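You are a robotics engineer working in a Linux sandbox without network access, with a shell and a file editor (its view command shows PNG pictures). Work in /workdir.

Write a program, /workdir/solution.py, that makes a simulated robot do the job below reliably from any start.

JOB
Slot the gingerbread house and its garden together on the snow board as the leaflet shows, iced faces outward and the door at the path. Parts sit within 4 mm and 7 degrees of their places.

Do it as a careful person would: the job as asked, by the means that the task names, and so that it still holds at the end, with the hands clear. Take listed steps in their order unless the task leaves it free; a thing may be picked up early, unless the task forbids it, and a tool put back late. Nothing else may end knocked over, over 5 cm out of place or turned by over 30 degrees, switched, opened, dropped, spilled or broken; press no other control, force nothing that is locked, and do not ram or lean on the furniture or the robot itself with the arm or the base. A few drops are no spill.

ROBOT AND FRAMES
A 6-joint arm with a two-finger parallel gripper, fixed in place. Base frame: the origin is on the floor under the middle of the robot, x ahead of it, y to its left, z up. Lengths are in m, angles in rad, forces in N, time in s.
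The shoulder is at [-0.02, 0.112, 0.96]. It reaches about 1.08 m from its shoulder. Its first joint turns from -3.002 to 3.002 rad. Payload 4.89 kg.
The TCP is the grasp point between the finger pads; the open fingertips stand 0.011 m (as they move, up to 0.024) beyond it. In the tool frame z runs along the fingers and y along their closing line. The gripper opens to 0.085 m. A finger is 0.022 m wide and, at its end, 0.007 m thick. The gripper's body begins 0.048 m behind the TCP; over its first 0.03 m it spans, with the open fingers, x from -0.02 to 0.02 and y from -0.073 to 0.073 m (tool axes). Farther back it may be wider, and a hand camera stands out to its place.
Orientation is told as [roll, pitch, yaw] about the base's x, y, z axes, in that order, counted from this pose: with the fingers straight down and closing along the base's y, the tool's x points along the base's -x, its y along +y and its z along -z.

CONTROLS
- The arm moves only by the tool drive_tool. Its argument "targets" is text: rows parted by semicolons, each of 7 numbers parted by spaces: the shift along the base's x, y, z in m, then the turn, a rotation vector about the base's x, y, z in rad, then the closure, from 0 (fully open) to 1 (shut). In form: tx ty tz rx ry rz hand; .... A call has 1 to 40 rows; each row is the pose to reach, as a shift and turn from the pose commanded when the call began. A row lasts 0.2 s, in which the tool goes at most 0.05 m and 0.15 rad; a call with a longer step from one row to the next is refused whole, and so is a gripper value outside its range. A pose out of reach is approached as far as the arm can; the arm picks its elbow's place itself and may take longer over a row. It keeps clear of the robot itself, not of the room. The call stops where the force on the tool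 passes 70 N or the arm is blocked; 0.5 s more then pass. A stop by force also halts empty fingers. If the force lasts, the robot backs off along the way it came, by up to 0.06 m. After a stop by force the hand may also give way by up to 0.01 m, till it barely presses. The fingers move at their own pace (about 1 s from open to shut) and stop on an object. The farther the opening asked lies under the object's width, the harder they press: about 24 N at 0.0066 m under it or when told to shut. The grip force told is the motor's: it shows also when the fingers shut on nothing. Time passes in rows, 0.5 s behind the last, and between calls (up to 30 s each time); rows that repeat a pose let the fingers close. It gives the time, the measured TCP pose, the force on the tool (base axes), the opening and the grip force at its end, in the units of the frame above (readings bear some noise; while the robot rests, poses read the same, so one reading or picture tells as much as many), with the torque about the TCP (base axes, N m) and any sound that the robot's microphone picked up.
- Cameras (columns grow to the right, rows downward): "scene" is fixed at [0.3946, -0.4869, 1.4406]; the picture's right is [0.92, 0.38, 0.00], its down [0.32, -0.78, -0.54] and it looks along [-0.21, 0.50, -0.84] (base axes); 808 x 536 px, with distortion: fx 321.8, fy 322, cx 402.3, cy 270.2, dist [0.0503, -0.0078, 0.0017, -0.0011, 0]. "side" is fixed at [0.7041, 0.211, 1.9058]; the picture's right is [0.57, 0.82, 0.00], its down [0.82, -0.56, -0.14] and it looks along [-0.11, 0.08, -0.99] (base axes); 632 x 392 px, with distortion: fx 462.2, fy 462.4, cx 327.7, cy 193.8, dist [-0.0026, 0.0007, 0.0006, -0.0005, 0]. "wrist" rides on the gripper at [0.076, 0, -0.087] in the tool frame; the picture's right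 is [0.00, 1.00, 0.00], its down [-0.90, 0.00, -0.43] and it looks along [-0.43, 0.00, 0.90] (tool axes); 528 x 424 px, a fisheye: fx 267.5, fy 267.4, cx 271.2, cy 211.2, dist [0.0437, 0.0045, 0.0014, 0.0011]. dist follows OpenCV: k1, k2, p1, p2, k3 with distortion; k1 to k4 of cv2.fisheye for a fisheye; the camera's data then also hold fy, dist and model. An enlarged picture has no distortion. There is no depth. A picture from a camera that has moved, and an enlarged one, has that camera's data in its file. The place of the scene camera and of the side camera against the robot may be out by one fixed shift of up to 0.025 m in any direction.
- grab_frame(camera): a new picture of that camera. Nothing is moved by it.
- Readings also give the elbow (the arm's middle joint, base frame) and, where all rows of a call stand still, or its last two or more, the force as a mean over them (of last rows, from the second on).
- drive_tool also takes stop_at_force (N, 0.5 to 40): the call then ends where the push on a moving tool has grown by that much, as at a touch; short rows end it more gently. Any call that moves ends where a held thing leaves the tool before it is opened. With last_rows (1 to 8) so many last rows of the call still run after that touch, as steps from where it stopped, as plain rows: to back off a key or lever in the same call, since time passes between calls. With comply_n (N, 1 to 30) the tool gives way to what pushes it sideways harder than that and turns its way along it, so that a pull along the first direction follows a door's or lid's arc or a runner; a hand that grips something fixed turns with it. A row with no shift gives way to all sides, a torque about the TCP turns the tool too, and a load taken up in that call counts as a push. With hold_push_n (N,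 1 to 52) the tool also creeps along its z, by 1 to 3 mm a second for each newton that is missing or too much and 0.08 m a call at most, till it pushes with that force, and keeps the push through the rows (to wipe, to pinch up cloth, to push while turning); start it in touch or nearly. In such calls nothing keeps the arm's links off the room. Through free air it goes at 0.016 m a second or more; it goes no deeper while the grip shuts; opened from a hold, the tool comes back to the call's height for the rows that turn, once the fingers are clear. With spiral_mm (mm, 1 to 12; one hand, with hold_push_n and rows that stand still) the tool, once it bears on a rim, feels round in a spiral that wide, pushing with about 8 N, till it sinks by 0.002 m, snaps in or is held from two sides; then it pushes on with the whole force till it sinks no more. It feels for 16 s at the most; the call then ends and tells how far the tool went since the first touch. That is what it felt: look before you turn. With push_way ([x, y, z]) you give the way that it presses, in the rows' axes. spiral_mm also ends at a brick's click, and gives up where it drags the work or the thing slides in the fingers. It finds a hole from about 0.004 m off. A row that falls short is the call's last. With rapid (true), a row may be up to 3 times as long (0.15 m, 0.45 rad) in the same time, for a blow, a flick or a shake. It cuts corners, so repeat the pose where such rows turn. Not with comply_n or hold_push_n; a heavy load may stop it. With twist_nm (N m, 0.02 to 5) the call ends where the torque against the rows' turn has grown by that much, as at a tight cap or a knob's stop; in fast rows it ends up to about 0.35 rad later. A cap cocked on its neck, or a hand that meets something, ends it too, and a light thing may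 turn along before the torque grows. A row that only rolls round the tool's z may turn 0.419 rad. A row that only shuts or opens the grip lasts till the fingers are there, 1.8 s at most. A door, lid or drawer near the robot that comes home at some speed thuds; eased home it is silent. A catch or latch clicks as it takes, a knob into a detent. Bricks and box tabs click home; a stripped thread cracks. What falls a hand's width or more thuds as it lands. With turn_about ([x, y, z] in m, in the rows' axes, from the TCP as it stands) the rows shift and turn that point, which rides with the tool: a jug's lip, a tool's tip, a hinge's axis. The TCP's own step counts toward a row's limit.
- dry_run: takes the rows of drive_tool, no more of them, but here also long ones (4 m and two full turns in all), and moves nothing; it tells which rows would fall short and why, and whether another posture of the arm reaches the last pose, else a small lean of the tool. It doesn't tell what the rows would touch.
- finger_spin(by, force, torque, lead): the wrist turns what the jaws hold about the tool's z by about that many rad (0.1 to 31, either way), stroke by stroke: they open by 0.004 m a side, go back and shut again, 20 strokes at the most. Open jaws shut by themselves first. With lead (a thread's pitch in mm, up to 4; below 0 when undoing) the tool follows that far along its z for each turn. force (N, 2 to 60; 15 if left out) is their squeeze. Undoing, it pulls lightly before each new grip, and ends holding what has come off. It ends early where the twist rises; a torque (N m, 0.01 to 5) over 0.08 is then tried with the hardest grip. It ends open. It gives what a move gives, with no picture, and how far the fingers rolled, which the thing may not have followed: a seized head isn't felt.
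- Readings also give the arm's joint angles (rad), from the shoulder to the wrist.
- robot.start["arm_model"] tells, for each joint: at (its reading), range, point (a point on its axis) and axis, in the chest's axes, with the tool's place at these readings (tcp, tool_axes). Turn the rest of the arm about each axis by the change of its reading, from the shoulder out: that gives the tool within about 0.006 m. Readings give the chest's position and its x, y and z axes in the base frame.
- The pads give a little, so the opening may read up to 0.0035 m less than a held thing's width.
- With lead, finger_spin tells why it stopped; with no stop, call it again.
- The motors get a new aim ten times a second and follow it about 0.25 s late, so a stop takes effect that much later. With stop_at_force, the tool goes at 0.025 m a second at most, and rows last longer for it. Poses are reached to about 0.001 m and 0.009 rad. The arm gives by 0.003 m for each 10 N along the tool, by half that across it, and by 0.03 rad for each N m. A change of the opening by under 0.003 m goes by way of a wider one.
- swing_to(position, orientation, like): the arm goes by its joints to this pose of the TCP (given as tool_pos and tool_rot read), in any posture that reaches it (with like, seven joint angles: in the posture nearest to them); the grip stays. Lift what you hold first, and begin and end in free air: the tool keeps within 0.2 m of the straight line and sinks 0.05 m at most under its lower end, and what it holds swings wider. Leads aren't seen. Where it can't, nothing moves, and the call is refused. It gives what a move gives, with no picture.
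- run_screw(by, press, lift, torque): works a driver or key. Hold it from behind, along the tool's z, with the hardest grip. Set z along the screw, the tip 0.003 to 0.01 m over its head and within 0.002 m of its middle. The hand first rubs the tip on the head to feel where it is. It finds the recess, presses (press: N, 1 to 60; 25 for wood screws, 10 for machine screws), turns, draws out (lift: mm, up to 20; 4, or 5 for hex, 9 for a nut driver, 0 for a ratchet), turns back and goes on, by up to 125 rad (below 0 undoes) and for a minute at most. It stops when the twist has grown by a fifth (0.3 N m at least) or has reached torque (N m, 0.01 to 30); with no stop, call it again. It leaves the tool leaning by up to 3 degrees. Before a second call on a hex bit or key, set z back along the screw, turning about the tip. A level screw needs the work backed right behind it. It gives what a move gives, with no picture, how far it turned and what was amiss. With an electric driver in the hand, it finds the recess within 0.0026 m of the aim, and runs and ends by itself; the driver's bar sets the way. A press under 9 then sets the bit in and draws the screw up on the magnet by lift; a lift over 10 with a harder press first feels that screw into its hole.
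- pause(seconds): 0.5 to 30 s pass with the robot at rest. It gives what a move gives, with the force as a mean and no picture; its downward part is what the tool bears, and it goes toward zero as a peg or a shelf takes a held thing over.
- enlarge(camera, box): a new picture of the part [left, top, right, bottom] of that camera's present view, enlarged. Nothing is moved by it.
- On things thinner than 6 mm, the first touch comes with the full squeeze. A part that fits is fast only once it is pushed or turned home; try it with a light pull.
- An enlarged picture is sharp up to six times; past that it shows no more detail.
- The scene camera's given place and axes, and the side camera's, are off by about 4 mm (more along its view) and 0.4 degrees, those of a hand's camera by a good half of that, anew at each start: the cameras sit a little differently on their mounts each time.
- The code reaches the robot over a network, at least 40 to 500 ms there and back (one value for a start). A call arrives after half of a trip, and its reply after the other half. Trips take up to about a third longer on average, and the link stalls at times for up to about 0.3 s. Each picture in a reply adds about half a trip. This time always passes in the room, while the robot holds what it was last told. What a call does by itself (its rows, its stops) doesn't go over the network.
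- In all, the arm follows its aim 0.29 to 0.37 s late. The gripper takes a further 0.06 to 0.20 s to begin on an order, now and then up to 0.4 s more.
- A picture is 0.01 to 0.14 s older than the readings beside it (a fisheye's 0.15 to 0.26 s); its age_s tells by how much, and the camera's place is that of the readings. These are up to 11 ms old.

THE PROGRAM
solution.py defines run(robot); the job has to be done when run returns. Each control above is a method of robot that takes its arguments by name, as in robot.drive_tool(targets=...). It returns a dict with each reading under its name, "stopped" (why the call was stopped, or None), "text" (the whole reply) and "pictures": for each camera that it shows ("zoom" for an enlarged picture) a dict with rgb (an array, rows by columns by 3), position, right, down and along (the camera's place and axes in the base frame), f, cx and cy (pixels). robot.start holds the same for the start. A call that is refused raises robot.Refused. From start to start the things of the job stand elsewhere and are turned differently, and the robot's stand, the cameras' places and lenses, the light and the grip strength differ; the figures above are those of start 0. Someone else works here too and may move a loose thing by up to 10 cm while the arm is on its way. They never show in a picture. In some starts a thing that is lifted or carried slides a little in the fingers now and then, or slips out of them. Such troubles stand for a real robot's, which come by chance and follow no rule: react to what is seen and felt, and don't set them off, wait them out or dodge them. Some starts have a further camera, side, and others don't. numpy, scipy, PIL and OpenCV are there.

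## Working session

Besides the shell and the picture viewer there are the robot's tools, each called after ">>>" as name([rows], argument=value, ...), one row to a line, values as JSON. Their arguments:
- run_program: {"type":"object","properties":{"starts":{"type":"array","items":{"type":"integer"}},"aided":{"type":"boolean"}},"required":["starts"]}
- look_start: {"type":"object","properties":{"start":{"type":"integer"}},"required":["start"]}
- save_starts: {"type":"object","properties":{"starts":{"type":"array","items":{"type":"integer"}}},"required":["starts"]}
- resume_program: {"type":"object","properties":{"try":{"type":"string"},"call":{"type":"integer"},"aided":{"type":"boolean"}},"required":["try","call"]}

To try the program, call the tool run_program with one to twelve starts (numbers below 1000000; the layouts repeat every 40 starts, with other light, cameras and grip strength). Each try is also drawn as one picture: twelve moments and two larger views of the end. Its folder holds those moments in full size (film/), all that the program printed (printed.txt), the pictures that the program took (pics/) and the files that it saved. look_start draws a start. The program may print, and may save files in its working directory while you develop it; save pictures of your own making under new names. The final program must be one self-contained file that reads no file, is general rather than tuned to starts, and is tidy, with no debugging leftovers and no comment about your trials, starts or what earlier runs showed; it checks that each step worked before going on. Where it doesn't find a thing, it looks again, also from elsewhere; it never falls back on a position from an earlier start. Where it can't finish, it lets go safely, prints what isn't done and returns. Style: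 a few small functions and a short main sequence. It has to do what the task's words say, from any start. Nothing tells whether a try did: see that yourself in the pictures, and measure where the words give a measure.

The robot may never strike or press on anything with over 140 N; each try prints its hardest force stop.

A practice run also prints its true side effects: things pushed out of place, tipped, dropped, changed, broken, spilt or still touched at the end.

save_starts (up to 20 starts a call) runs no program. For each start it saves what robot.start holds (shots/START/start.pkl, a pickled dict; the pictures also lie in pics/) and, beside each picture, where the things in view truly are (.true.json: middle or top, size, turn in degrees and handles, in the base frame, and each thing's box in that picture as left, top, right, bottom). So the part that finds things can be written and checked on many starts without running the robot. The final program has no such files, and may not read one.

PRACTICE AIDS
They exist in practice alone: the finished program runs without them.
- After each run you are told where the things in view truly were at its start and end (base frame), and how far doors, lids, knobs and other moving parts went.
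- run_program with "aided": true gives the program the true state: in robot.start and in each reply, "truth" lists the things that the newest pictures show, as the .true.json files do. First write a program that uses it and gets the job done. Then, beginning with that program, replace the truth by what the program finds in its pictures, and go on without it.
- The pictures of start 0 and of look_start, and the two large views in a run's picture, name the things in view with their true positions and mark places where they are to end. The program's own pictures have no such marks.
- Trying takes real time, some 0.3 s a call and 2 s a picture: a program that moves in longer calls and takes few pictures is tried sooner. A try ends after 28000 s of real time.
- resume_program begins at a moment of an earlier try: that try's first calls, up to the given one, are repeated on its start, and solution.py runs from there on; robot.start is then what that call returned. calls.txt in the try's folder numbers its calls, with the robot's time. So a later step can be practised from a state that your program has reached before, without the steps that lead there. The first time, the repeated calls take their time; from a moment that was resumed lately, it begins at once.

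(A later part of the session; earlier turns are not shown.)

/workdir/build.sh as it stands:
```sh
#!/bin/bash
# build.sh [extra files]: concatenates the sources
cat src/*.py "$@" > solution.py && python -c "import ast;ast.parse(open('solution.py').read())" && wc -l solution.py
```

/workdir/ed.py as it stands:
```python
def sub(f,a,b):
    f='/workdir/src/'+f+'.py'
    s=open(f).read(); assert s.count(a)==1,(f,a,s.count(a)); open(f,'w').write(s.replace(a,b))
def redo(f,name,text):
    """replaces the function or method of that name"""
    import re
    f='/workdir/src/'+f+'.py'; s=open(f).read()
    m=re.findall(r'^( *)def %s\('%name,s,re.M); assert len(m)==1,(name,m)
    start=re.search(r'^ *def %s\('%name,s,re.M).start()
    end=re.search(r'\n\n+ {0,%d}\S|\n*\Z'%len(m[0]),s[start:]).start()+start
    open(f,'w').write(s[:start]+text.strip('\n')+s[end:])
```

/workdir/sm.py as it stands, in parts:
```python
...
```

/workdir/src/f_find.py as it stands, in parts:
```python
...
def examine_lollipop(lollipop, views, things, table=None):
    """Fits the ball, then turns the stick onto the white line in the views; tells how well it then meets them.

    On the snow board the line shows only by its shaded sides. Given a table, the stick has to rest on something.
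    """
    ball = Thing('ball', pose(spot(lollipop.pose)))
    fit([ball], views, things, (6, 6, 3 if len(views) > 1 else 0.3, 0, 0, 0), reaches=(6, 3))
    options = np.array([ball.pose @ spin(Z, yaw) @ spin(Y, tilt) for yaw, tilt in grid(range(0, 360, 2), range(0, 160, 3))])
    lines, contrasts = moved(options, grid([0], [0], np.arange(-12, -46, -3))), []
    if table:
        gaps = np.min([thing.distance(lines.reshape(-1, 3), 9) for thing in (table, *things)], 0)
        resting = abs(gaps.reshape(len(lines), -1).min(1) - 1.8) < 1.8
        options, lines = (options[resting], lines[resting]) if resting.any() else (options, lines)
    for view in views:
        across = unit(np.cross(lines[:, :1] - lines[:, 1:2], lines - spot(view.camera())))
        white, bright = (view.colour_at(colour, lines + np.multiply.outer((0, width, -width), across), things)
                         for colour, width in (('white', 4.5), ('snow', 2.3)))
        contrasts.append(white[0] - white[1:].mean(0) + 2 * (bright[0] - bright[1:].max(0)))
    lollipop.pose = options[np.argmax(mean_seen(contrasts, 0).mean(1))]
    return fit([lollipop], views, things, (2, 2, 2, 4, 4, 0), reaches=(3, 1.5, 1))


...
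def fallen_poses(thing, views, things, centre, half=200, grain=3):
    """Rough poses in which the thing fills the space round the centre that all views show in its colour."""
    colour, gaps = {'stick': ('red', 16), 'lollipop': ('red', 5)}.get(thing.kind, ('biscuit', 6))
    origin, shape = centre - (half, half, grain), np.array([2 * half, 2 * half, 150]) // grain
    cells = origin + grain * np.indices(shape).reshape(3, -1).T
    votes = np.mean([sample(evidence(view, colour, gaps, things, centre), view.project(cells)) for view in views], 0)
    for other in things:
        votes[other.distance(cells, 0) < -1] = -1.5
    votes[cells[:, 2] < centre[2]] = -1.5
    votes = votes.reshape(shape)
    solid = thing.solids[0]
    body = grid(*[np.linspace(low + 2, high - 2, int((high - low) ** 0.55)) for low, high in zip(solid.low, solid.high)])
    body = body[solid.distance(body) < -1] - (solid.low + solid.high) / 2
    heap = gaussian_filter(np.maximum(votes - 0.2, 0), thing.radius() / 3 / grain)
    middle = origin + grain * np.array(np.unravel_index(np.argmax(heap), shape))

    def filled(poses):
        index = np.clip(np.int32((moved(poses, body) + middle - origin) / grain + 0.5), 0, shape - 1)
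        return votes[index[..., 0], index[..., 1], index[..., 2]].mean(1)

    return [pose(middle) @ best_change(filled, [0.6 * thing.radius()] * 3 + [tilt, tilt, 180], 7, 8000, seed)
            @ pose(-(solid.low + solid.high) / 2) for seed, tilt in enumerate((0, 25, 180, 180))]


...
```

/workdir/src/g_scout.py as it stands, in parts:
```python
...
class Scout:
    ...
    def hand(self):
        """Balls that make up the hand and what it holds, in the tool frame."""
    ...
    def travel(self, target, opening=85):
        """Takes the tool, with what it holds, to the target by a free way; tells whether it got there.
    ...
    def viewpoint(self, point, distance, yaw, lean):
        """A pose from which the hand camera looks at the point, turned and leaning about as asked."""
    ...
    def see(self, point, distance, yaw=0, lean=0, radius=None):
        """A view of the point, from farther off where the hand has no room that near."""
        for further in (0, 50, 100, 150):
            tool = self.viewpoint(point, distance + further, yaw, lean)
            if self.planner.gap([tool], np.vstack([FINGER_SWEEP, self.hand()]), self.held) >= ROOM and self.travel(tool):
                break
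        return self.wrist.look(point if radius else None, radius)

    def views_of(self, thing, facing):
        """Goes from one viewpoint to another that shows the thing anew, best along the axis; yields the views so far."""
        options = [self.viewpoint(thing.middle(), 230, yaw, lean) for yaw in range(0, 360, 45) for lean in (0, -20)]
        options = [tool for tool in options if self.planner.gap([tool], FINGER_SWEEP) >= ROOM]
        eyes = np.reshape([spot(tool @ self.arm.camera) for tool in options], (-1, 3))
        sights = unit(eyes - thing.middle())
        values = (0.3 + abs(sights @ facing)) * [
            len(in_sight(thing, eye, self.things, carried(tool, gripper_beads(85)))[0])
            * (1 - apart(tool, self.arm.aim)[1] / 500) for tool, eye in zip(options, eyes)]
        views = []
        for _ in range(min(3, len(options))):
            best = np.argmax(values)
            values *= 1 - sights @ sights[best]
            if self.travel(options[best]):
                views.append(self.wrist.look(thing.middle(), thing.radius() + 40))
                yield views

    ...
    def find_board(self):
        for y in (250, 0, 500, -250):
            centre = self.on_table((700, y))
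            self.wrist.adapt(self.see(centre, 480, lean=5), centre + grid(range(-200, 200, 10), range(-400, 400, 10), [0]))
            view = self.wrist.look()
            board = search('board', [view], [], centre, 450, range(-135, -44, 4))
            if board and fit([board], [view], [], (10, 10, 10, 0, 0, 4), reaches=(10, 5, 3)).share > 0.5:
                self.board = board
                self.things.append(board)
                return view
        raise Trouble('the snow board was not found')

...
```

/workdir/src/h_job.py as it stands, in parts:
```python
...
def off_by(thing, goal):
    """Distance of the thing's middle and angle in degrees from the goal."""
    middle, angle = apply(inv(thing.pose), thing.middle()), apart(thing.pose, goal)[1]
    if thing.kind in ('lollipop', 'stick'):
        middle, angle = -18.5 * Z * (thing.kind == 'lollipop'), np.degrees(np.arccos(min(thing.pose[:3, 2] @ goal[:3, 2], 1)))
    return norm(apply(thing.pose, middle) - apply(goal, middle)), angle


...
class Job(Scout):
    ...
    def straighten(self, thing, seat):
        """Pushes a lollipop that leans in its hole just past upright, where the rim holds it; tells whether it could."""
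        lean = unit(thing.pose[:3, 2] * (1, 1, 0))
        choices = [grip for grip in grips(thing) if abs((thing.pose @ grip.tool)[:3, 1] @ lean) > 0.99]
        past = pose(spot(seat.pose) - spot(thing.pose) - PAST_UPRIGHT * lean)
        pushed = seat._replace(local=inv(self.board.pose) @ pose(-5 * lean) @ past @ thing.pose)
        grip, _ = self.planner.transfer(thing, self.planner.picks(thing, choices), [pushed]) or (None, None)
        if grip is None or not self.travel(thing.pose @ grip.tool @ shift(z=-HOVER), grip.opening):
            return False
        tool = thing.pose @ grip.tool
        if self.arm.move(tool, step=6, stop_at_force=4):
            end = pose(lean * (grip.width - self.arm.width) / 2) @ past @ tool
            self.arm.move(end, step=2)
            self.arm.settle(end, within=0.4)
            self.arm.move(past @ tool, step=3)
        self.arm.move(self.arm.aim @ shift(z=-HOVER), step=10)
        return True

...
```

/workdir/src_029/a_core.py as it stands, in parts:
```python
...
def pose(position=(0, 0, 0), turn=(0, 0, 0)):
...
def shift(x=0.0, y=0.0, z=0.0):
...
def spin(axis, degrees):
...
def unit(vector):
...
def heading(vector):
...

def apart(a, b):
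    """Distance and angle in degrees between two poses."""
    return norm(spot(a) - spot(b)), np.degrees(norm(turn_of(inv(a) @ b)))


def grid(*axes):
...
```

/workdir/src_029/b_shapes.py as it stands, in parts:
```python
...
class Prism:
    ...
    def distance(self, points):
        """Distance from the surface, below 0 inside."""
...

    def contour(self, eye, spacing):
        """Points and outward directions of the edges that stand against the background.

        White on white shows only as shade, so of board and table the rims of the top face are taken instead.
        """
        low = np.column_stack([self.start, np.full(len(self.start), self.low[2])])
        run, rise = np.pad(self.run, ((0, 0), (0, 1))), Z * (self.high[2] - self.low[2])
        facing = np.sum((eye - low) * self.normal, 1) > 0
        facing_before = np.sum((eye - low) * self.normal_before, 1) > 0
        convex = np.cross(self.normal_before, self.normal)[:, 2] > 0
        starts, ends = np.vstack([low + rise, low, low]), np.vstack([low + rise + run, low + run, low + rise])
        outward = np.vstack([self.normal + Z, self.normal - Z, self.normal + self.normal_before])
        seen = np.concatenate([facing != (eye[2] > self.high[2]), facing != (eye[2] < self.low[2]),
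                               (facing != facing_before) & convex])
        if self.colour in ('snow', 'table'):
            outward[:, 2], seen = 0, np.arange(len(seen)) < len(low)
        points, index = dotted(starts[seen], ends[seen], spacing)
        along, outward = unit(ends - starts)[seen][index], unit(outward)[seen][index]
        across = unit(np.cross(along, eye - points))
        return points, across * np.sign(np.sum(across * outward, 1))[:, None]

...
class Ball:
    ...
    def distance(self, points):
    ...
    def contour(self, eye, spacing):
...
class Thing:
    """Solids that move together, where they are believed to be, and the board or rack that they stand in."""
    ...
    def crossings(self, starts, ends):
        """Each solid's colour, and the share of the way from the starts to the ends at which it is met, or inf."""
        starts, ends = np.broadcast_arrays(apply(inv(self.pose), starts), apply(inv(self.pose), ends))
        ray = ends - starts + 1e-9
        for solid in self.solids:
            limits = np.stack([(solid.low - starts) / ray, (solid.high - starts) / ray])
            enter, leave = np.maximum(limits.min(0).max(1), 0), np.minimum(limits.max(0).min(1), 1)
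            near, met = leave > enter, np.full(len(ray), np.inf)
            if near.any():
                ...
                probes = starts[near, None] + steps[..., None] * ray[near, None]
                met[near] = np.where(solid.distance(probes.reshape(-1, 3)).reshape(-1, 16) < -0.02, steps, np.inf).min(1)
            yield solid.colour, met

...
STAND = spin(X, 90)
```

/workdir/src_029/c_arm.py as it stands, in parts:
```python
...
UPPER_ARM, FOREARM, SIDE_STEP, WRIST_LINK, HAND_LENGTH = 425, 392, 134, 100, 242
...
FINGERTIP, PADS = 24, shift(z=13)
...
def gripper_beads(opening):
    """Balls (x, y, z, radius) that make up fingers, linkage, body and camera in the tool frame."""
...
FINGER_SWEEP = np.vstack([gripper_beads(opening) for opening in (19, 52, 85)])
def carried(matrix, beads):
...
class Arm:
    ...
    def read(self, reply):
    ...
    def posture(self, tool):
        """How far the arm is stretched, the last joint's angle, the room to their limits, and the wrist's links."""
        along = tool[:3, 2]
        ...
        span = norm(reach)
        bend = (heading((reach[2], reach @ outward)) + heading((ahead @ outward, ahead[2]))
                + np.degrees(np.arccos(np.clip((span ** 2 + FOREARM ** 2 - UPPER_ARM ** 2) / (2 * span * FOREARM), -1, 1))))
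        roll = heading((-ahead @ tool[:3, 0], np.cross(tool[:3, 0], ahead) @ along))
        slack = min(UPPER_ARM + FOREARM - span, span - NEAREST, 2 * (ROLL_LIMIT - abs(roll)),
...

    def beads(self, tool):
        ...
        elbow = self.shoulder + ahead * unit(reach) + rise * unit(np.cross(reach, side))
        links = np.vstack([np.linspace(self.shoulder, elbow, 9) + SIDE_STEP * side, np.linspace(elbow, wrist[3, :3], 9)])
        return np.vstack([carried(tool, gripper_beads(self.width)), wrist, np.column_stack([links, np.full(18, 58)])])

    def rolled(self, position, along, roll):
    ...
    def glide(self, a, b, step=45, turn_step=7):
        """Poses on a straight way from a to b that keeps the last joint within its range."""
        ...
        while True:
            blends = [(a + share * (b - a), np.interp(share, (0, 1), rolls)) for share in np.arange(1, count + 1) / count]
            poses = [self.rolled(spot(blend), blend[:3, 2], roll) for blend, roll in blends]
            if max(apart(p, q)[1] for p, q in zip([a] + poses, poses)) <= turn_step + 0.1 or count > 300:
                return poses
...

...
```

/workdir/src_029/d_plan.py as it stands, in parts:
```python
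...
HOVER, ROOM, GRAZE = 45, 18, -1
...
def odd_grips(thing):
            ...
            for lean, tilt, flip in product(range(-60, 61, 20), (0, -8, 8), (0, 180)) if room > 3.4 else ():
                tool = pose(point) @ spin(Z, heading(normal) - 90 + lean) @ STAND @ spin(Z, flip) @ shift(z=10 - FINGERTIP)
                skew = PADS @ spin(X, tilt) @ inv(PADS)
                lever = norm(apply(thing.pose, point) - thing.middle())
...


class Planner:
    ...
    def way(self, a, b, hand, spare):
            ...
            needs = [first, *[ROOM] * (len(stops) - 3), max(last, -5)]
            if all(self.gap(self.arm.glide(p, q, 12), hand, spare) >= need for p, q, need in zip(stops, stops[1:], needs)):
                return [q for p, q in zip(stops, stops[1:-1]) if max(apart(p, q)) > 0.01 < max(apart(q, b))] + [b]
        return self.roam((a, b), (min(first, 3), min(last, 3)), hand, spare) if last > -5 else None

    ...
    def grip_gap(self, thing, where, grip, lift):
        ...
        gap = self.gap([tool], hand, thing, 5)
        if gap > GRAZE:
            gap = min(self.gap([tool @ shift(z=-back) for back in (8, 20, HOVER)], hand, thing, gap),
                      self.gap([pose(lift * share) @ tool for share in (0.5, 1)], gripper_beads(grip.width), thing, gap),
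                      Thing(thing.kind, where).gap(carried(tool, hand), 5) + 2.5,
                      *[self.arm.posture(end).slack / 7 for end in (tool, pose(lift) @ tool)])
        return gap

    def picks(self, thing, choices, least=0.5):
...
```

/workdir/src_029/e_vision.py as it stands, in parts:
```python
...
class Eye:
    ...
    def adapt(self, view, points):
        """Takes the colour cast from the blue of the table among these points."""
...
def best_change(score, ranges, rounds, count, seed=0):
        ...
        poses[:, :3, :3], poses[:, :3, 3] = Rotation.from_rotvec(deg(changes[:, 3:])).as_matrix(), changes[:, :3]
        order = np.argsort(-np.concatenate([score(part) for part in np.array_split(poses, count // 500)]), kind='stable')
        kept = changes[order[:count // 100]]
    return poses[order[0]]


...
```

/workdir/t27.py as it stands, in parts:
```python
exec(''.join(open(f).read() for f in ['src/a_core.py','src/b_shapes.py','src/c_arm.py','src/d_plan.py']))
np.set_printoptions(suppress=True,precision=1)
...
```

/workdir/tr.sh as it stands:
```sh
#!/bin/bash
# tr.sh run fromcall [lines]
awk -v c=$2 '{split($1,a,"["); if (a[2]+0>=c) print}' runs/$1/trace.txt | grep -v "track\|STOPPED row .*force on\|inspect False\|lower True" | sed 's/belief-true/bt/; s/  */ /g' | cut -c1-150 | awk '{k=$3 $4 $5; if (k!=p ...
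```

```bash
cd /workdir; python - <<'EOF'
exec(open('ed.py').read())
sub('b_shapes',"""                met[near] = np.where(solid.distance(probes.reshape(-1, 3)).reshape(-1, 16) < -0.02, steps, np.inf).min(1)
""","""                inside = solid.distance(probes.reshape(-1, 3)).reshape(-1, 16) < -0.02
                met[near] = np.where(inside, steps, np.inf).min(1)
""")
sub('b_shapes',"""    def contour(self, eye, spacing):
        across = unit(np.cross(self.along""","""    def contour(self, eye, _spacing):
        across = unit(np.cross(self.along""")
sub('c_arm',"""        bend = (heading((reach[2], reach @ outward)) + heading((ahead @ outward, ahead[2]))
                + np.degrees(np.arccos(np.clip((span ** 2 + FOREARM ** 2 - UPPER_ARM ** 2) / (2 * span * FOREARM), -1, 1))))
""","""        bend = (heading((reach[2], reach @ outward)) + heading((ahead @ outward, ahead[2]))
                + angle_of((span ** 2 + FOREARM ** 2 - UPPER_ARM ** 2) / (2 * span * FOREARM)))
""")
sub('a_core',"""def apart(a, b):""","""def angle_of(cosine):
    return np.degrees(np.arccos(np.clip(cosine, -1, 1)))


def apart(a, b):""")
sub('c_arm',"""        links = np.vstack([np.linspace(self.shoulder, elbow, 9) + SIDE_STEP * side, np.linspace(elbow, wrist[3, :3], 9)])
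""","""        links = np.vstack([np.linspace(self.shoulder, elbow, 9) + SIDE_STEP * side,
                           np.linspace(elbow, wrist[3, :3], 9)])
""")
sub('c_arm',"""            blends = [(a + share * (b - a), np.interp(share, (0, 1), rolls)) for share in np.arange(1, count + 1) / count]
""","""            blends = zip(np.linspace(a, b, count + 1)[1:], np.linspace(*rolls, count + 1)[1:])
""")
sub('d_plan',"""                tool = pose(point) @ spin(Z, heading(normal) - 90 + lean) @ STAND @ spin(Z, flip) @ shift(z=10 - FINGERTIP)
""","""                tool = pose(point) @ spin(Z, heading(normal) - 90 + lean) @ STAND @ spin(Z, flip) \\
                    @ shift(z=10 - FINGERTIP)
""")
sub('d_plan',"""            if all(self.gap(self.arm.glide(p, q, 12), hand, spare) >= need for p, q, need in zip(stops, stops[1:], needs)):
""","""            legs = (self.arm.glide(p, q, 12) for p, q in zip(stops, stops[1:]))
            if all(self.gap(leg, hand, spare) >= need for leg, need in zip(legs, needs)):
""")
sub('d_plan',"""        if gap > GRAZE:
            gap = min(self.gap([tool @ shift(z=-back) for back in (8, 20, HOVER)], hand, thing, gap),
                      self.gap([pose(lift * share) @ tool for share in (0.5, 1)], gripper_beads(grip.width), thing, gap),
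                      Thing(thing.kind, where).gap(carried(tool, hand), 5) + 2.5,
                      *[self.arm.posture(end).slack / 7 for end in (tool, pose(lift) @ tool)])
""","""        if gap > GRAZE:
            lifted = [pose(lift * share) @ tool for share in (0.5, 1)]
            gap = min(self.gap([tool @ shift(z=-back) for back in (8, 20, HOVER)], hand, thing, gap),
                      self.gap(lifted, gripper_beads(grip.width), thing, gap),
                      Thing(thing.kind, where).gap(carried(tool, hand), 5) + 2.5,
                      *[self.arm.posture(end).slack / 7 for end in (tool, lifted[-1])])
""")
sub('e_vision',"""        order = np.argsort(-np.concatenate([score(part) for part in np.array_split(poses, count // 500)]), kind='stable')
""","""        scores = np.concatenate([score(part) for part in np.array_split(poses, count // 500)])
        order = np.argsort(-scores, kind='stable')
""")
sub('f_find',"""    options = np.array([ball.pose @ spin(Z, yaw) @ spin(Y, tilt) for yaw, tilt in grid(range(0, 360, 2), range(0, 160, 3))])
""","""    options = np.array([ball.pose @ spin(Z, yaw) @ spin(Y, tilt)
                        for yaw in range(0, 360, 2) for tilt in range(0, 160, 3)])
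""")
sub('f_find',"""    body = grid(*[np.linspace(low + 2, high - 2, int((high - low) ** 0.55)) for low, high in zip(solid.low, solid.high)])
""","""    body = grid(*map(np.linspace, solid.low + 2, solid.high - 2, np.int32((solid.high - solid.low) ** 0.55)))
""")
sub('g_scout',"""        for further in (0, 50, 100, 150):
            tool = self.viewpoint(point, distance + further, yaw, lean)
            if self.planner.gap([tool], np.vstack([FINGER_SWEEP, self.hand()]), self.held) >= ROOM and self.travel(tool):
""","""        hand = np.vstack([FINGER_SWEEP, self.hand()])
        for further in (0, 50, 100, 150):
            tool = self.viewpoint(point, distance + further, yaw, lean)
            if self.planner.gap([tool], hand, self.held) >= ROOM and self.travel(tool):
""")
sub('g_scout','"""Goes from one viewpoint to another that shows the thing anew, best along the axis; yields the views so far."""','"""Goes to viewpoints that each show the thing anew, best along the axis; yields the views so far."""')
sub('g_scout',"""            self.wrist.adapt(self.see(centre, 480, lean=5), centre + grid(range(-200, 200, 10), range(-400, 400, 10), [0]))
""","""            around = centre + grid(range(-200, 200, 10), range(-400, 400, 10), [0])
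            self.wrist.adapt(self.see(centre, 480, lean=5), around)
""")
sub('h_job',"np.degrees(np.arccos(min(thing.pose[:3, 2] @ goal[:3, 2], 1)))","angle_of(thing.pose[:3, 2] @ goal[:3, 2])")
sub('h_job','"""Pushes a lollipop that leans in its hole just past upright, where the rim holds it; tells whether it could."""','"""Pushes a leaning lollipop just past upright, where its hole\'s rim holds it; tells whether it could."""')
EOF
awk 'length>120{print FILENAME":"FNR": "$0}' src/*.py; ./build.sh dev.py; cat > score.py <<'EOF'
# score.py run: final beliefs are not truth; this only lists troubles per start
EOF
rm score.py; cp -r src src_034
```

```text
1967 solution.py
```

>>> run_program(starts=[80,81,82,83,84,85,86,87])

```text
start 80: the program ran to its end; ended at 1019 s after 486 calls; force stops 0; side effects: none; picture: runs/035_start80/film.png
truly, at the start (base frame, m): gingerbread side wall middle [0.69, 0.536, 0.782], turned -90.0 degrees; gingerbread door gable middle [0.74, 0.537, 0.801], turned -90.0 degrees; gingerbread roof panel middle [0.587, 0.762, 0.752], turned 35.0 degrees; gingerbread fence middle [0.59, 0.536, 0.767], turned -90.0 degrees; forked fir half middle [0.64, 0.536, 0.783], turned -90.0 degrees; red lollipop middle [0.504, 0.516, 0.746], turned 148.0 degrees; gingerbread side wall middle [0.679, 0.067, 0.782], turned -86.0 degrees; gingerbread window gable middle [0.729, 0.07, 0.801], turned -86.0 degrees; gingerbread roof panel middle [0.678, -0.165, 0.752], turned 33.0 degrees; gingerbread fence middle [0.58, 0.06, 0.767], turned -86.0 degrees; pointed fir half middle [0.63, 0.063, 0.785], turned -86.0 degrees; red lollipop middle [0.652, -0.027, 0.746], turned -152.0 degrees; peppermint stick middle [0.559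, -0.127, 0.754], turned -13.0 degrees
truly, at the end (base frame, m): gingerbread side wall middle [0.674, 0.364, 0.782], turned 180.0 degrees; gingerbread door gable middle [0.627, 0.322, 0.812], turned -90.0 degrees; gingerbread roof panel middle [0.674, 0.365, 0.841], turned 90.0 degrees; gingerbread fence middle [0.558, 0.398, 0.767], turned -90.0 degrees; forked fir half middle [0.63, 0.203, 0.783], turned -90.0 degrees; red lollipop middle [0.558, 0.348, 0.772], turned 149.0 degrees; gingerbread side wall middle [0.674, 0.28, 0.782], turned 0.0 degrees; gingerbread window gable middle [0.72, 0.321, 0.812], turned 90.0 degrees; gingerbread roof panel middle [0.673, 0.278, 0.841], turned -90.0 degrees; gingerbread fence middle [0.558, 0.246, 0.767], turned -90.0 degrees; pointed fir half middle [0.63, 0.202, 0.796], turned 0.0 degrees; red lollipop middle [0.558, 0.296, 0.772], turned 165.0 degrees; peppermint stick middle [0.674, 0.322, 0.874], turned -90.0 degrees; grooved snow board middle [0.64, 0.3, 0.748], turned -90.0 degrees; biscuit rack middle [0.654, 0.065, 0.748], turned -86.0 degrees; biscuit rack middle [0.665, 0.536, 0.748], turned -90.0 degrees

start 81: the program ran to its end; ended at 927 s after 477 calls; force stops 0; side effects: none; picture: runs/035_start81/film.png
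truly, at the start (base frame, m): gingerbread side wall middle [0.763, 0.533, 0.782], turned -94.0 degrees; gingerbread door gable middle [0.813, 0.53, 0.801], turned -94.0 degrees; gingerbread roof panel middle [0.706, 0.734, 0.752], turned -20.0 degrees; gingerbread fence middle [0.664, 0.54, 0.767], turned -94.0 degrees; forked fir half middle [0.714, 0.537, 0.783], turned -94.0 degrees; red lollipop middle [0.626, 0.578, 0.746], turned 33.0 degrees; gingerbread side wall middle [0.655, 0.063, 0.782], turned -86.0 degrees; gingerbread window gable middle [0.705, 0.067, 0.801], turned -86.0 degrees; gingerbread roof panel middle [0.788, -0.132, 0.752], turned -77.0 degrees; gingerbread fence middle [0.555, 0.056, 0.767], turned -86.0 degrees; pointed fir half middle [0.605, 0.06, 0.785], turned -86.0 degrees; red lollipop middle [0.672, -0.079, 0.746], turned -156.0 degrees; peppermint stick middle [0.531, -0.099, 0.754], turned -12.0 degrees; grooved snow board middle [0.69, 0.3, 0.748], turned -90.0 degrees; biscuit rack middle [0.63, 0.062, 0.748], turned -86.0 degrees
truly, at the end (base frame, m): gingerbread side wall middle [0.724, 0.364, 0.782], turned -180.0 degrees; gingerbread door gable middle [0.677, 0.322, 0.812], turned -90.0 degrees; gingerbread roof panel middle [0.724, 0.366, 0.841], turned 90.0 degrees; gingerbread fence middle [0.608, 0.397, 0.767], turned -90.0 degrees; forked fir half middle [0.68, 0.203, 0.783], turned -90.0 degrees; red lollipop middle [0.609, 0.349, 0.772], turned -13.0 degrees; gingerbread side wall middle [0.724, 0.28, 0.782], turned 0.0 degrees; gingerbread window gable middle [0.771, 0.322, 0.812], turned 90.0 degrees; gingerbread roof panel middle [0.724, 0.279, 0.841], turned -90.0 degrees; gingerbread fence middle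 [0.608, 0.246, 0.767], turned -90.0 degrees; pointed fir half middle [0.679, 0.203, 0.796], turned 0.0 degrees; red lollipop middle [0.608, 0.297, 0.773], turned 165.0 degrees; peppermint stick middle [0.724, 0.322, 0.874], turned -90.0 degrees; grooved snow board middle [0.69, 0.3, 0.748], turned -90.0 degrees; biscuit rack middle [0.63, 0.062, 0.748], turned -86.0 degrees; biscuit rack middle [0.739, 0.535, 0.748], turned -94.0 degrees

start 82: the program ran to its end; ended at 894 s after 456 calls; force stops 0; side effects: none; picture: runs/035_start82/film.png
truly, at the start (base frame, m): gingerbread side wall middle [0.661, 0.453, 0.782], turned -82.0 degrees; gingerbread door gable middle [0.71, 0.46, 0.801], turned -82.0 degrees; gingerbread roof panel middle [0.584, 0.642, 0.752], turned 41.0 degrees; gingerbread fence middle [0.562, 0.439, 0.767], turned -82.0 degrees; forked fir half middle [0.611, 0.446, 0.783], turned -82.0 degrees; red lollipop middle [0.777, 0.48, 0.746], turned -5.0 degrees; gingerbread side wall middle [0.754, -0.062, 0.782], turned -77.0 degrees; gingerbread window gable middle [0.803, -0.051, 0.801], turned -77.0 degrees; gingerbread roof panel middle [0.701, -0.276, 0.752], turned -31.0 degrees; gingerbread fence middle [0.657, -0.085, 0.767], turned -77.0 degrees; pointed fir half middle [0.706, -0.074, 0.785], turned -77.0 degrees; red lollipop middle [0.558, 0.007, 0.746], turned 70.0 degrees; peppermint stick middle [0.56, -0.099, 0.754], turned 13.0 degrees; biscuit rack middle [0.636, 0.449, 0.748], turned -82.0 degrees; grooved snow board middle [0.69, 0.2, 0.748], turned -90.0 degrees
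truly, at the end (base frame, m): gingerbread side wall middle [0.724, 0.264, 0.782], turned 180.0 degrees; gingerbread door gable middle [0.676, 0.222, 0.812], turned -90.0 degrees; gingerbread roof panel middle [0.723, 0.266, 0.841], turned 90.0 degrees; gingerbread fence middle [0.608, 0.296, 0.767], turned -90.0 degrees; forked fir half middle [0.68, 0.102, 0.783], turned -90.0 degrees; red lollipop middle [0.608, 0.248, 0.772], turned 76.0 degrees; gingerbread side wall middle [0.723, 0.18, 0.782], turned 0.0 degrees; gingerbread window gable middle [0.771, 0.222, 0.812], turned 90.0 degrees; gingerbread roof panel middle [0.724, 0.179, 0.841], turned -90.0 degrees; gingerbread fence middle [0.608, 0.148, 0.767], turned -90.0 degrees; pointed fir half middle [0.68, 0.103, 0.796], turned 0.0 degrees; red lollipop middle [0.608, 0.197, 0.773], turned 76.0 degrees; peppermint stick middle [0.724, 0.222, 0.874], turned 90.0 degrees; grooved snow board middle [0.69, 0.2, 0.748], turned -90.0 degrees; biscuit rack middle [0.73, -0.068, 0.748], turned -77.0 degrees; wooden rest middle [0.56, -0.099, 0.747], turned 13.0 degrees

start 83: the program ran to its end; ended at 1086 s after 529 calls; force stops 0; side effects: none; picture: runs/035_start83/film.png
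truly, at the start (base frame, m): gingerbread side wall middle [0.705, 0.423, 0.782], turned -72.0 degrees; gingerbread door gable middle [0.753, 0.438, 0.801], turned -72.0 degrees; gingerbread roof panel middle [0.746, 0.653, 0.752], turned -172.0 degrees; gingerbread fence middle [0.61, 0.393, 0.767], turned -72.0 degrees; forked fir half middle [0.658, 0.408, 0.783], turned -72.0 degrees; red lollipop middle [0.999, 0.384, 0.746], turned 156.0 degrees; gingerbread side wall middle [0.727, -0.088, 0.782], turned -90.0 degrees; gingerbread window gable middle [0.777, -0.087, 0.801], turned -90.0 degrees; gingerbread roof panel middle [0.832, -0.281, 0.752], turned -145.0 degrees; gingerbread fence middle [0.627, -0.089, 0.767], turned -90.0 degrees; pointed fir half middle [0.677, -0.088, 0.785], turned -90.0 degrees; red lollipop middle [0.883, 0.09, 0.746], turned 160.0 degrees; peppermint stick middle [0.568, -0.25, 0.754], turned -6.0 degrees; biscuit rack middle [0.682, 0.415, 0.748], turned -72.0 degrees
truly, at the end (base frame, m): gingerbread side wall middle [0.774, 0.214, 0.782], turned -180.0 degrees; gingerbread door gable middle [0.726, 0.172, 0.812], turned -90.0 degrees; gingerbread roof panel middle [0.774, 0.216, 0.841], turned 90.0 degrees; gingerbread fence middle [0.658, 0.247, 0.767], turned -90.0 degrees; forked fir half middle [0.73, 0.053, 0.783], turned -90.0 degrees; red lollipop middle [0.658, 0.199, 0.773], turned 115.0 degrees; gingerbread side wall middle [0.773, 0.13, 0.782], turned 0.0 degrees; gingerbread window gable middle [0.82, 0.172, 0.812], turned 90.0 degrees; gingerbread roof panel middle [0.774, 0.128, 0.841], turned -90.0 degrees; gingerbread fence middle [0.658, 0.098, 0.767], turned -90.0 degrees; pointed fir half middle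 [0.73, 0.053, 0.796], turned 0.0 degrees; red lollipop middle [0.659, 0.147, 0.772], turned 39.0 degrees; peppermint stick middle [0.773, 0.172, 0.874], turned -90.0 degrees; grooved snow board middle [0.74, 0.15, 0.748], turned -90.0 degrees; biscuit rack middle [0.702, -0.088, 0.748], turned -90.0 degrees; biscuit rack middle [0.681, 0.415, 0.748], turned -72.0 degrees

start 84: the program ran to its end; ended at 1052 s after 494 calls; force stops 0; side effects: none; picture: runs/035_start84/film.png
truly, at the start (base frame, m): gingerbread side wall middle [0.733, 0.587, 0.782], turned -85.0 degrees; gingerbread door gable middle [0.783, 0.591, 0.801], turned -85.0 degrees; gingerbread roof panel middle [0.741, 0.798, 0.752], turned 123.0 degrees; gingerbread fence middle [0.634, 0.578, 0.767], turned -85.0 degrees; forked fir half middle [0.683, 0.583, 0.783], turned -85.0 degrees; red lollipop middle [0.888, 0.597, 0.746], turned -113.0 degrees; gingerbread side wall middle [0.685, 0.112, 0.782], turned -92.0 degrees; gingerbread window gable middle [0.735, 0.11, 0.801], turned -92.0 degrees; gingerbread roof panel middle [0.958, -0.049, 0.752], turned 141.0 degrees; gingerbread fence middle [0.585, 0.115, 0.767], turned -92.0 degrees; pointed fir half middle [0.635, 0.113, 0.785], turned -92.0 degrees; red lollipop middle [0.575, 0.443, 0.746], turned 167.0 degrees; peppermint stick middle [0.655, -0.042, 0.754], turned 32.0 degrees; biscuit rack middle [0.66, 0.112, 0.748], turned -92.0 degrees; grooved snow board middle [0.74, 0.35, 0.748], turned -90.0 degrees; wooden rest middle [0.655, -0.042, 0.747], turned 32.0 degrees
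truly, at the end (base frame, m): gingerbread side wall middle [0.775, 0.414, 0.782], turned -180.0 degrees; gingerbread door gable middle [0.728, 0.372, 0.812], turned -90.0 degrees; gingerbread roof panel middle [0.775, 0.417, 0.841], turned 90.0 degrees; gingerbread fence middle [0.658, 0.447, 0.767], turned -90.0 degrees; forked fir half middle [0.73, 0.254, 0.783], turned -90.0 degrees; red lollipop middle [0.658, 0.398, 0.772], turned 176.0 degrees; gingerbread side wall middle [0.775, 0.33, 0.782], turned 0.0 degrees; gingerbread window gable middle [0.822, 0.373, 0.812], turned 90.0 degrees; gingerbread roof panel middle [0.776, 0.329, 0.841], turned -90.0 degrees; gingerbread fence middle [0.658, 0.297, 0.767], turned -90.0 degrees; pointed fir half middle [0.73, 0.253, 0.796], turned -180.0 degrees; red lollipop middle [0.659, 0.347, 0.773], turned 165.0 degrees; peppermint stick middle [0.772, 0.373, 0.874], turned 90.0 degrees; grooved snow board middle [0.74, 0.35, 0.748], turned -90.0 degrees; biscuit rack middle [0.66, 0.112, 0.748], turned -92.0 degrees; biscuit rack middle [0.708, 0.585, 0.748], turned -85.0 degrees

start 85: the program ran to its end; ended at 1117 s after 481 calls; force stops 0; side effects: none; picture: runs/035_start85/film.png
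truly, at the start (base frame, m): gingerbread side wall middle [0.6, 0.443, 0.782], turned -90.0 degrees; gingerbread door gable middle [0.65, 0.443, 0.801], turned -90.0 degrees; gingerbread roof panel middle [0.786, 0.618, 0.752], turned 160.0 degrees; gingerbread fence middle [0.5, 0.443, 0.767], turned -90.0 degrees; forked fir half middle [0.55, 0.443, 0.783], turned -90.0 degrees; red lollipop middle [0.741, 0.378, 0.746], turned -59.0 degrees; gingerbread side wall middle [0.616, -0.044, 0.782], turned -88.0 degrees; gingerbread window gable middle [0.666, -0.042, 0.801], turned -88.0 degrees; gingerbread roof panel middle [0.605, -0.191, 0.752], turned -87.0 degrees; gingerbread fence middle [0.516, -0.048, 0.767], turned -88.0 degrees; pointed fir half middle [0.566, -0.046, 0.785], turned -88.0 degrees; red lollipop middle [0.635, -0.294, 0.746], turned -103.0 degrees; peppermint stick middle [0.478, -0.205, 0.754], turned -29.0 degrees; biscuit rack middle [0.591, -0.045, 0.748], turned -88.0 degrees; grooved snow board middle [0.59, 0.2, 0.748], turned -90.0 degrees; leaflet middle [0.903, 0.212, 0.873], turned -86.0 degrees
truly, at the end (base frame, m): gingerbread side wall middle [0.624, 0.264, 0.782], turned -180.0 degrees; gingerbread door gable middle [0.577, 0.222, 0.812], turned -90.0 degrees; gingerbread roof panel middle [0.624, 0.266, 0.841], turned 90.0 degrees; gingerbread fence middle [0.508, 0.298, 0.767], turned -90.0 degrees; forked fir half middle [0.58, 0.104, 0.783], turned -90.0 degrees; red lollipop middle [0.51, 0.248, 0.772], turned 13.0 degrees; gingerbread side wall middle [0.624, 0.18, 0.782], turned 0.0 degrees; gingerbread window gable middle [0.671, 0.222, 0.812], turned 90.0 degrees; gingerbread roof panel middle [0.623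, 0.178, 0.841], turned -90.0 degrees; gingerbread fence middle [0.508, 0.148, 0.767], turned -90.0 degrees; pointed fir half middle [0.581, 0.104, 0.796], turned 0.0 degrees; red lollipop middle [0.508, 0.196, 0.772], turned 74.0 degrees; peppermint stick middle [0.624, 0.222, 0.874], turned 90.0 degrees; grooved snow board middle [0.59, 0.2, 0.748], turned -90.0 degrees; biscuit rack middle [0.591, -0.045, 0.748], turned -88.0 degrees; biscuit rack middle [0.575, 0.443, 0.748], turned -90.0 degrees

start 86: the program ran to its end; ended at 916 s after 451 calls; force stops 0; side effects: none; picture: runs/035_start86/film.png
truly, at the start (base frame, m): gingerbread side wall middle [0.71, 0.437, 0.782], turned -87.0 degrees; gingerbread door gable middle [0.76, 0.44, 0.801], turned -87.0 degrees; gingerbread roof panel middle [0.645, 0.63, 0.752], turned -27.0 degrees; gingerbread fence middle [0.611, 0.432, 0.767], turned -87.0 degrees; forked fir half middle [0.66, 0.435, 0.783], turned -87.0 degrees; red lollipop middle [0.55, 0.346, 0.746], turned -20.0 degrees; gingerbread side wall middle [0.653, -0.031, 0.782], turned -91.0 degrees; gingerbread window gable middle [0.703, -0.032, 0.801], turned -91.0 degrees; gingerbread roof panel middle [0.845, -0.187, 0.752], turned 127.0 degrees; gingerbread fence middle [0.553, -0.029, 0.767], turned -91.0 degrees; pointed fir half middle [0.603, -0.03, 0.785], turned -91.0 degrees; red lollipop middle [0.823, -0.039, 0.746], turned -145.0 degrees; peppermint stick middle [0.563, -0.223, 0.754], turned -31.0 degrees; biscuit rack middle [0.685, 0.436, 0.748], turned -87.0 degrees; grooved snow board middle [0.69, 0.2, 0.748], turned -90.0 degrees
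truly, at the end (base frame, m): gingerbread side wall middle [0.724, 0.264, 0.782], turned -180.0 degrees; gingerbread door gable middle [0.677, 0.222, 0.812], turned -90.0 degrees; gingerbread roof panel middle [0.724, 0.266, 0.841], turned 90.0 degrees; gingerbread fence middle [0.608, 0.297, 0.767], turned -90.0 degrees; forked fir half middle [0.68, 0.103, 0.783], turned -90.0 degrees; red lollipop middle [0.608, 0.248, 0.772], turned 60.0 degrees; gingerbread side wall middle [0.724, 0.18, 0.782], turned 0.0 degrees; gingerbread window gable middle [0.771, 0.223, 0.812], turned 90.0 degrees; gingerbread roof panel middle [0.725, 0.178, 0.841], turned -90.0 degrees; gingerbread fence middle [0.608, 0.148, 0.767], turned -90.0 degrees; pointed fir half middle [0.68, 0.103, 0.796], turned 180.0 degrees; red lollipop middle [0.608, 0.197, 0.772], turned -180.0 degrees; peppermint stick middle [0.724, 0.222, 0.874], turned 90.0 degrees; grooved snow board middle [0.69, 0.2, 0.748], turned -90.0 degrees; biscuit rack middle [0.628, -0.03, 0.748], turned -91.0 degrees; biscuit rack middle [0.685, 0.436, 0.748], turned -87.0 degrees

start 87: the program ran to its end; ended at 1049 s after 478 calls; force stops 0; side effects: none; picture: runs/035_start87/film.png
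truly, at the start (base frame, m): gingerbread side wall middle [0.667, 0.434, 0.782], turned -91.0 degrees; gingerbread door gable middle [0.717, 0.433, 0.801], turned -91.0 degrees; gingerbread roof panel middle [0.508, 0.634, 0.752], turned -135.0 degrees; gingerbread fence middle [0.567, 0.435, 0.767], turned -91.0 degrees; forked fir half middle [0.617, 0.434, 0.783], turned -91.0 degrees; red lollipop middle [0.432, 0.319, 0.746], turned 55.0 degrees; gingerbread side wall middle [0.62, -0.09, 0.782], turned -93.0 degrees; gingerbread window gable middle [0.67, -0.092, 0.801], turned -93.0 degrees; gingerbread roof panel middle [0.738, -0.316, 0.752], turned -51.0 degrees; gingerbread fence middle [0.52, -0.086, 0.767], turned -93.0 degrees; pointed fir half middle [0.57, -0.088, 0.785], turned -93.0 degrees; red lollipop middle [0.453, -0.121, 0.746], turned -34.0 degrees; peppermint stick middle [0.503, -0.271, 0.754], turned -16.0 degrees; wooden rest middle [0.503, -0.271, 0.747], turned -17.0 degrees; biscuit rack middle [0.595, -0.089, 0.748], turned -93.0 degrees
truly, at the end (base frame, m): gingerbread side wall middle [0.624, 0.214, 0.782], turned 180.0 degrees; gingerbread door gable middle [0.577, 0.172, 0.812], turned -90.0 degrees; gingerbread roof panel middle [0.624, 0.216, 0.841], turned 90.0 degrees; gingerbread fence middle [0.508, 0.248, 0.767], turned -90.0 degrees; forked fir half middle [0.58, 0.052, 0.783], turned -90.0 degrees; red lollipop middle [0.508, 0.198, 0.772], turned 59.0 degrees; gingerbread side wall middle [0.624, 0.13, 0.782], turned 0.0 degrees; gingerbread window gable middle [0.672, 0.172, 0.812], turned 90.0 degrees; gingerbread roof panel middle [0.624, 0.128, 0.841], turned -90.0 degrees; gingerbread fence middle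 [0.508, 0.098, 0.767], turned -90.0 degrees; pointed fir half middle [0.58, 0.052, 0.796], turned 180.0 degrees; red lollipop middle [0.508, 0.145, 0.773], turned 165.0 degrees; peppermint stick middle [0.623, 0.172, 0.874], turned 90.0 degrees; grooved snow board middle [0.59, 0.15, 0.748], turned -90.0 degrees; biscuit rack middle [0.595, -0.089, 0.748], turned -93.0 degrees; wooden rest middle [0.503, -0.271, 0.747], turned -17.0 degrees
```

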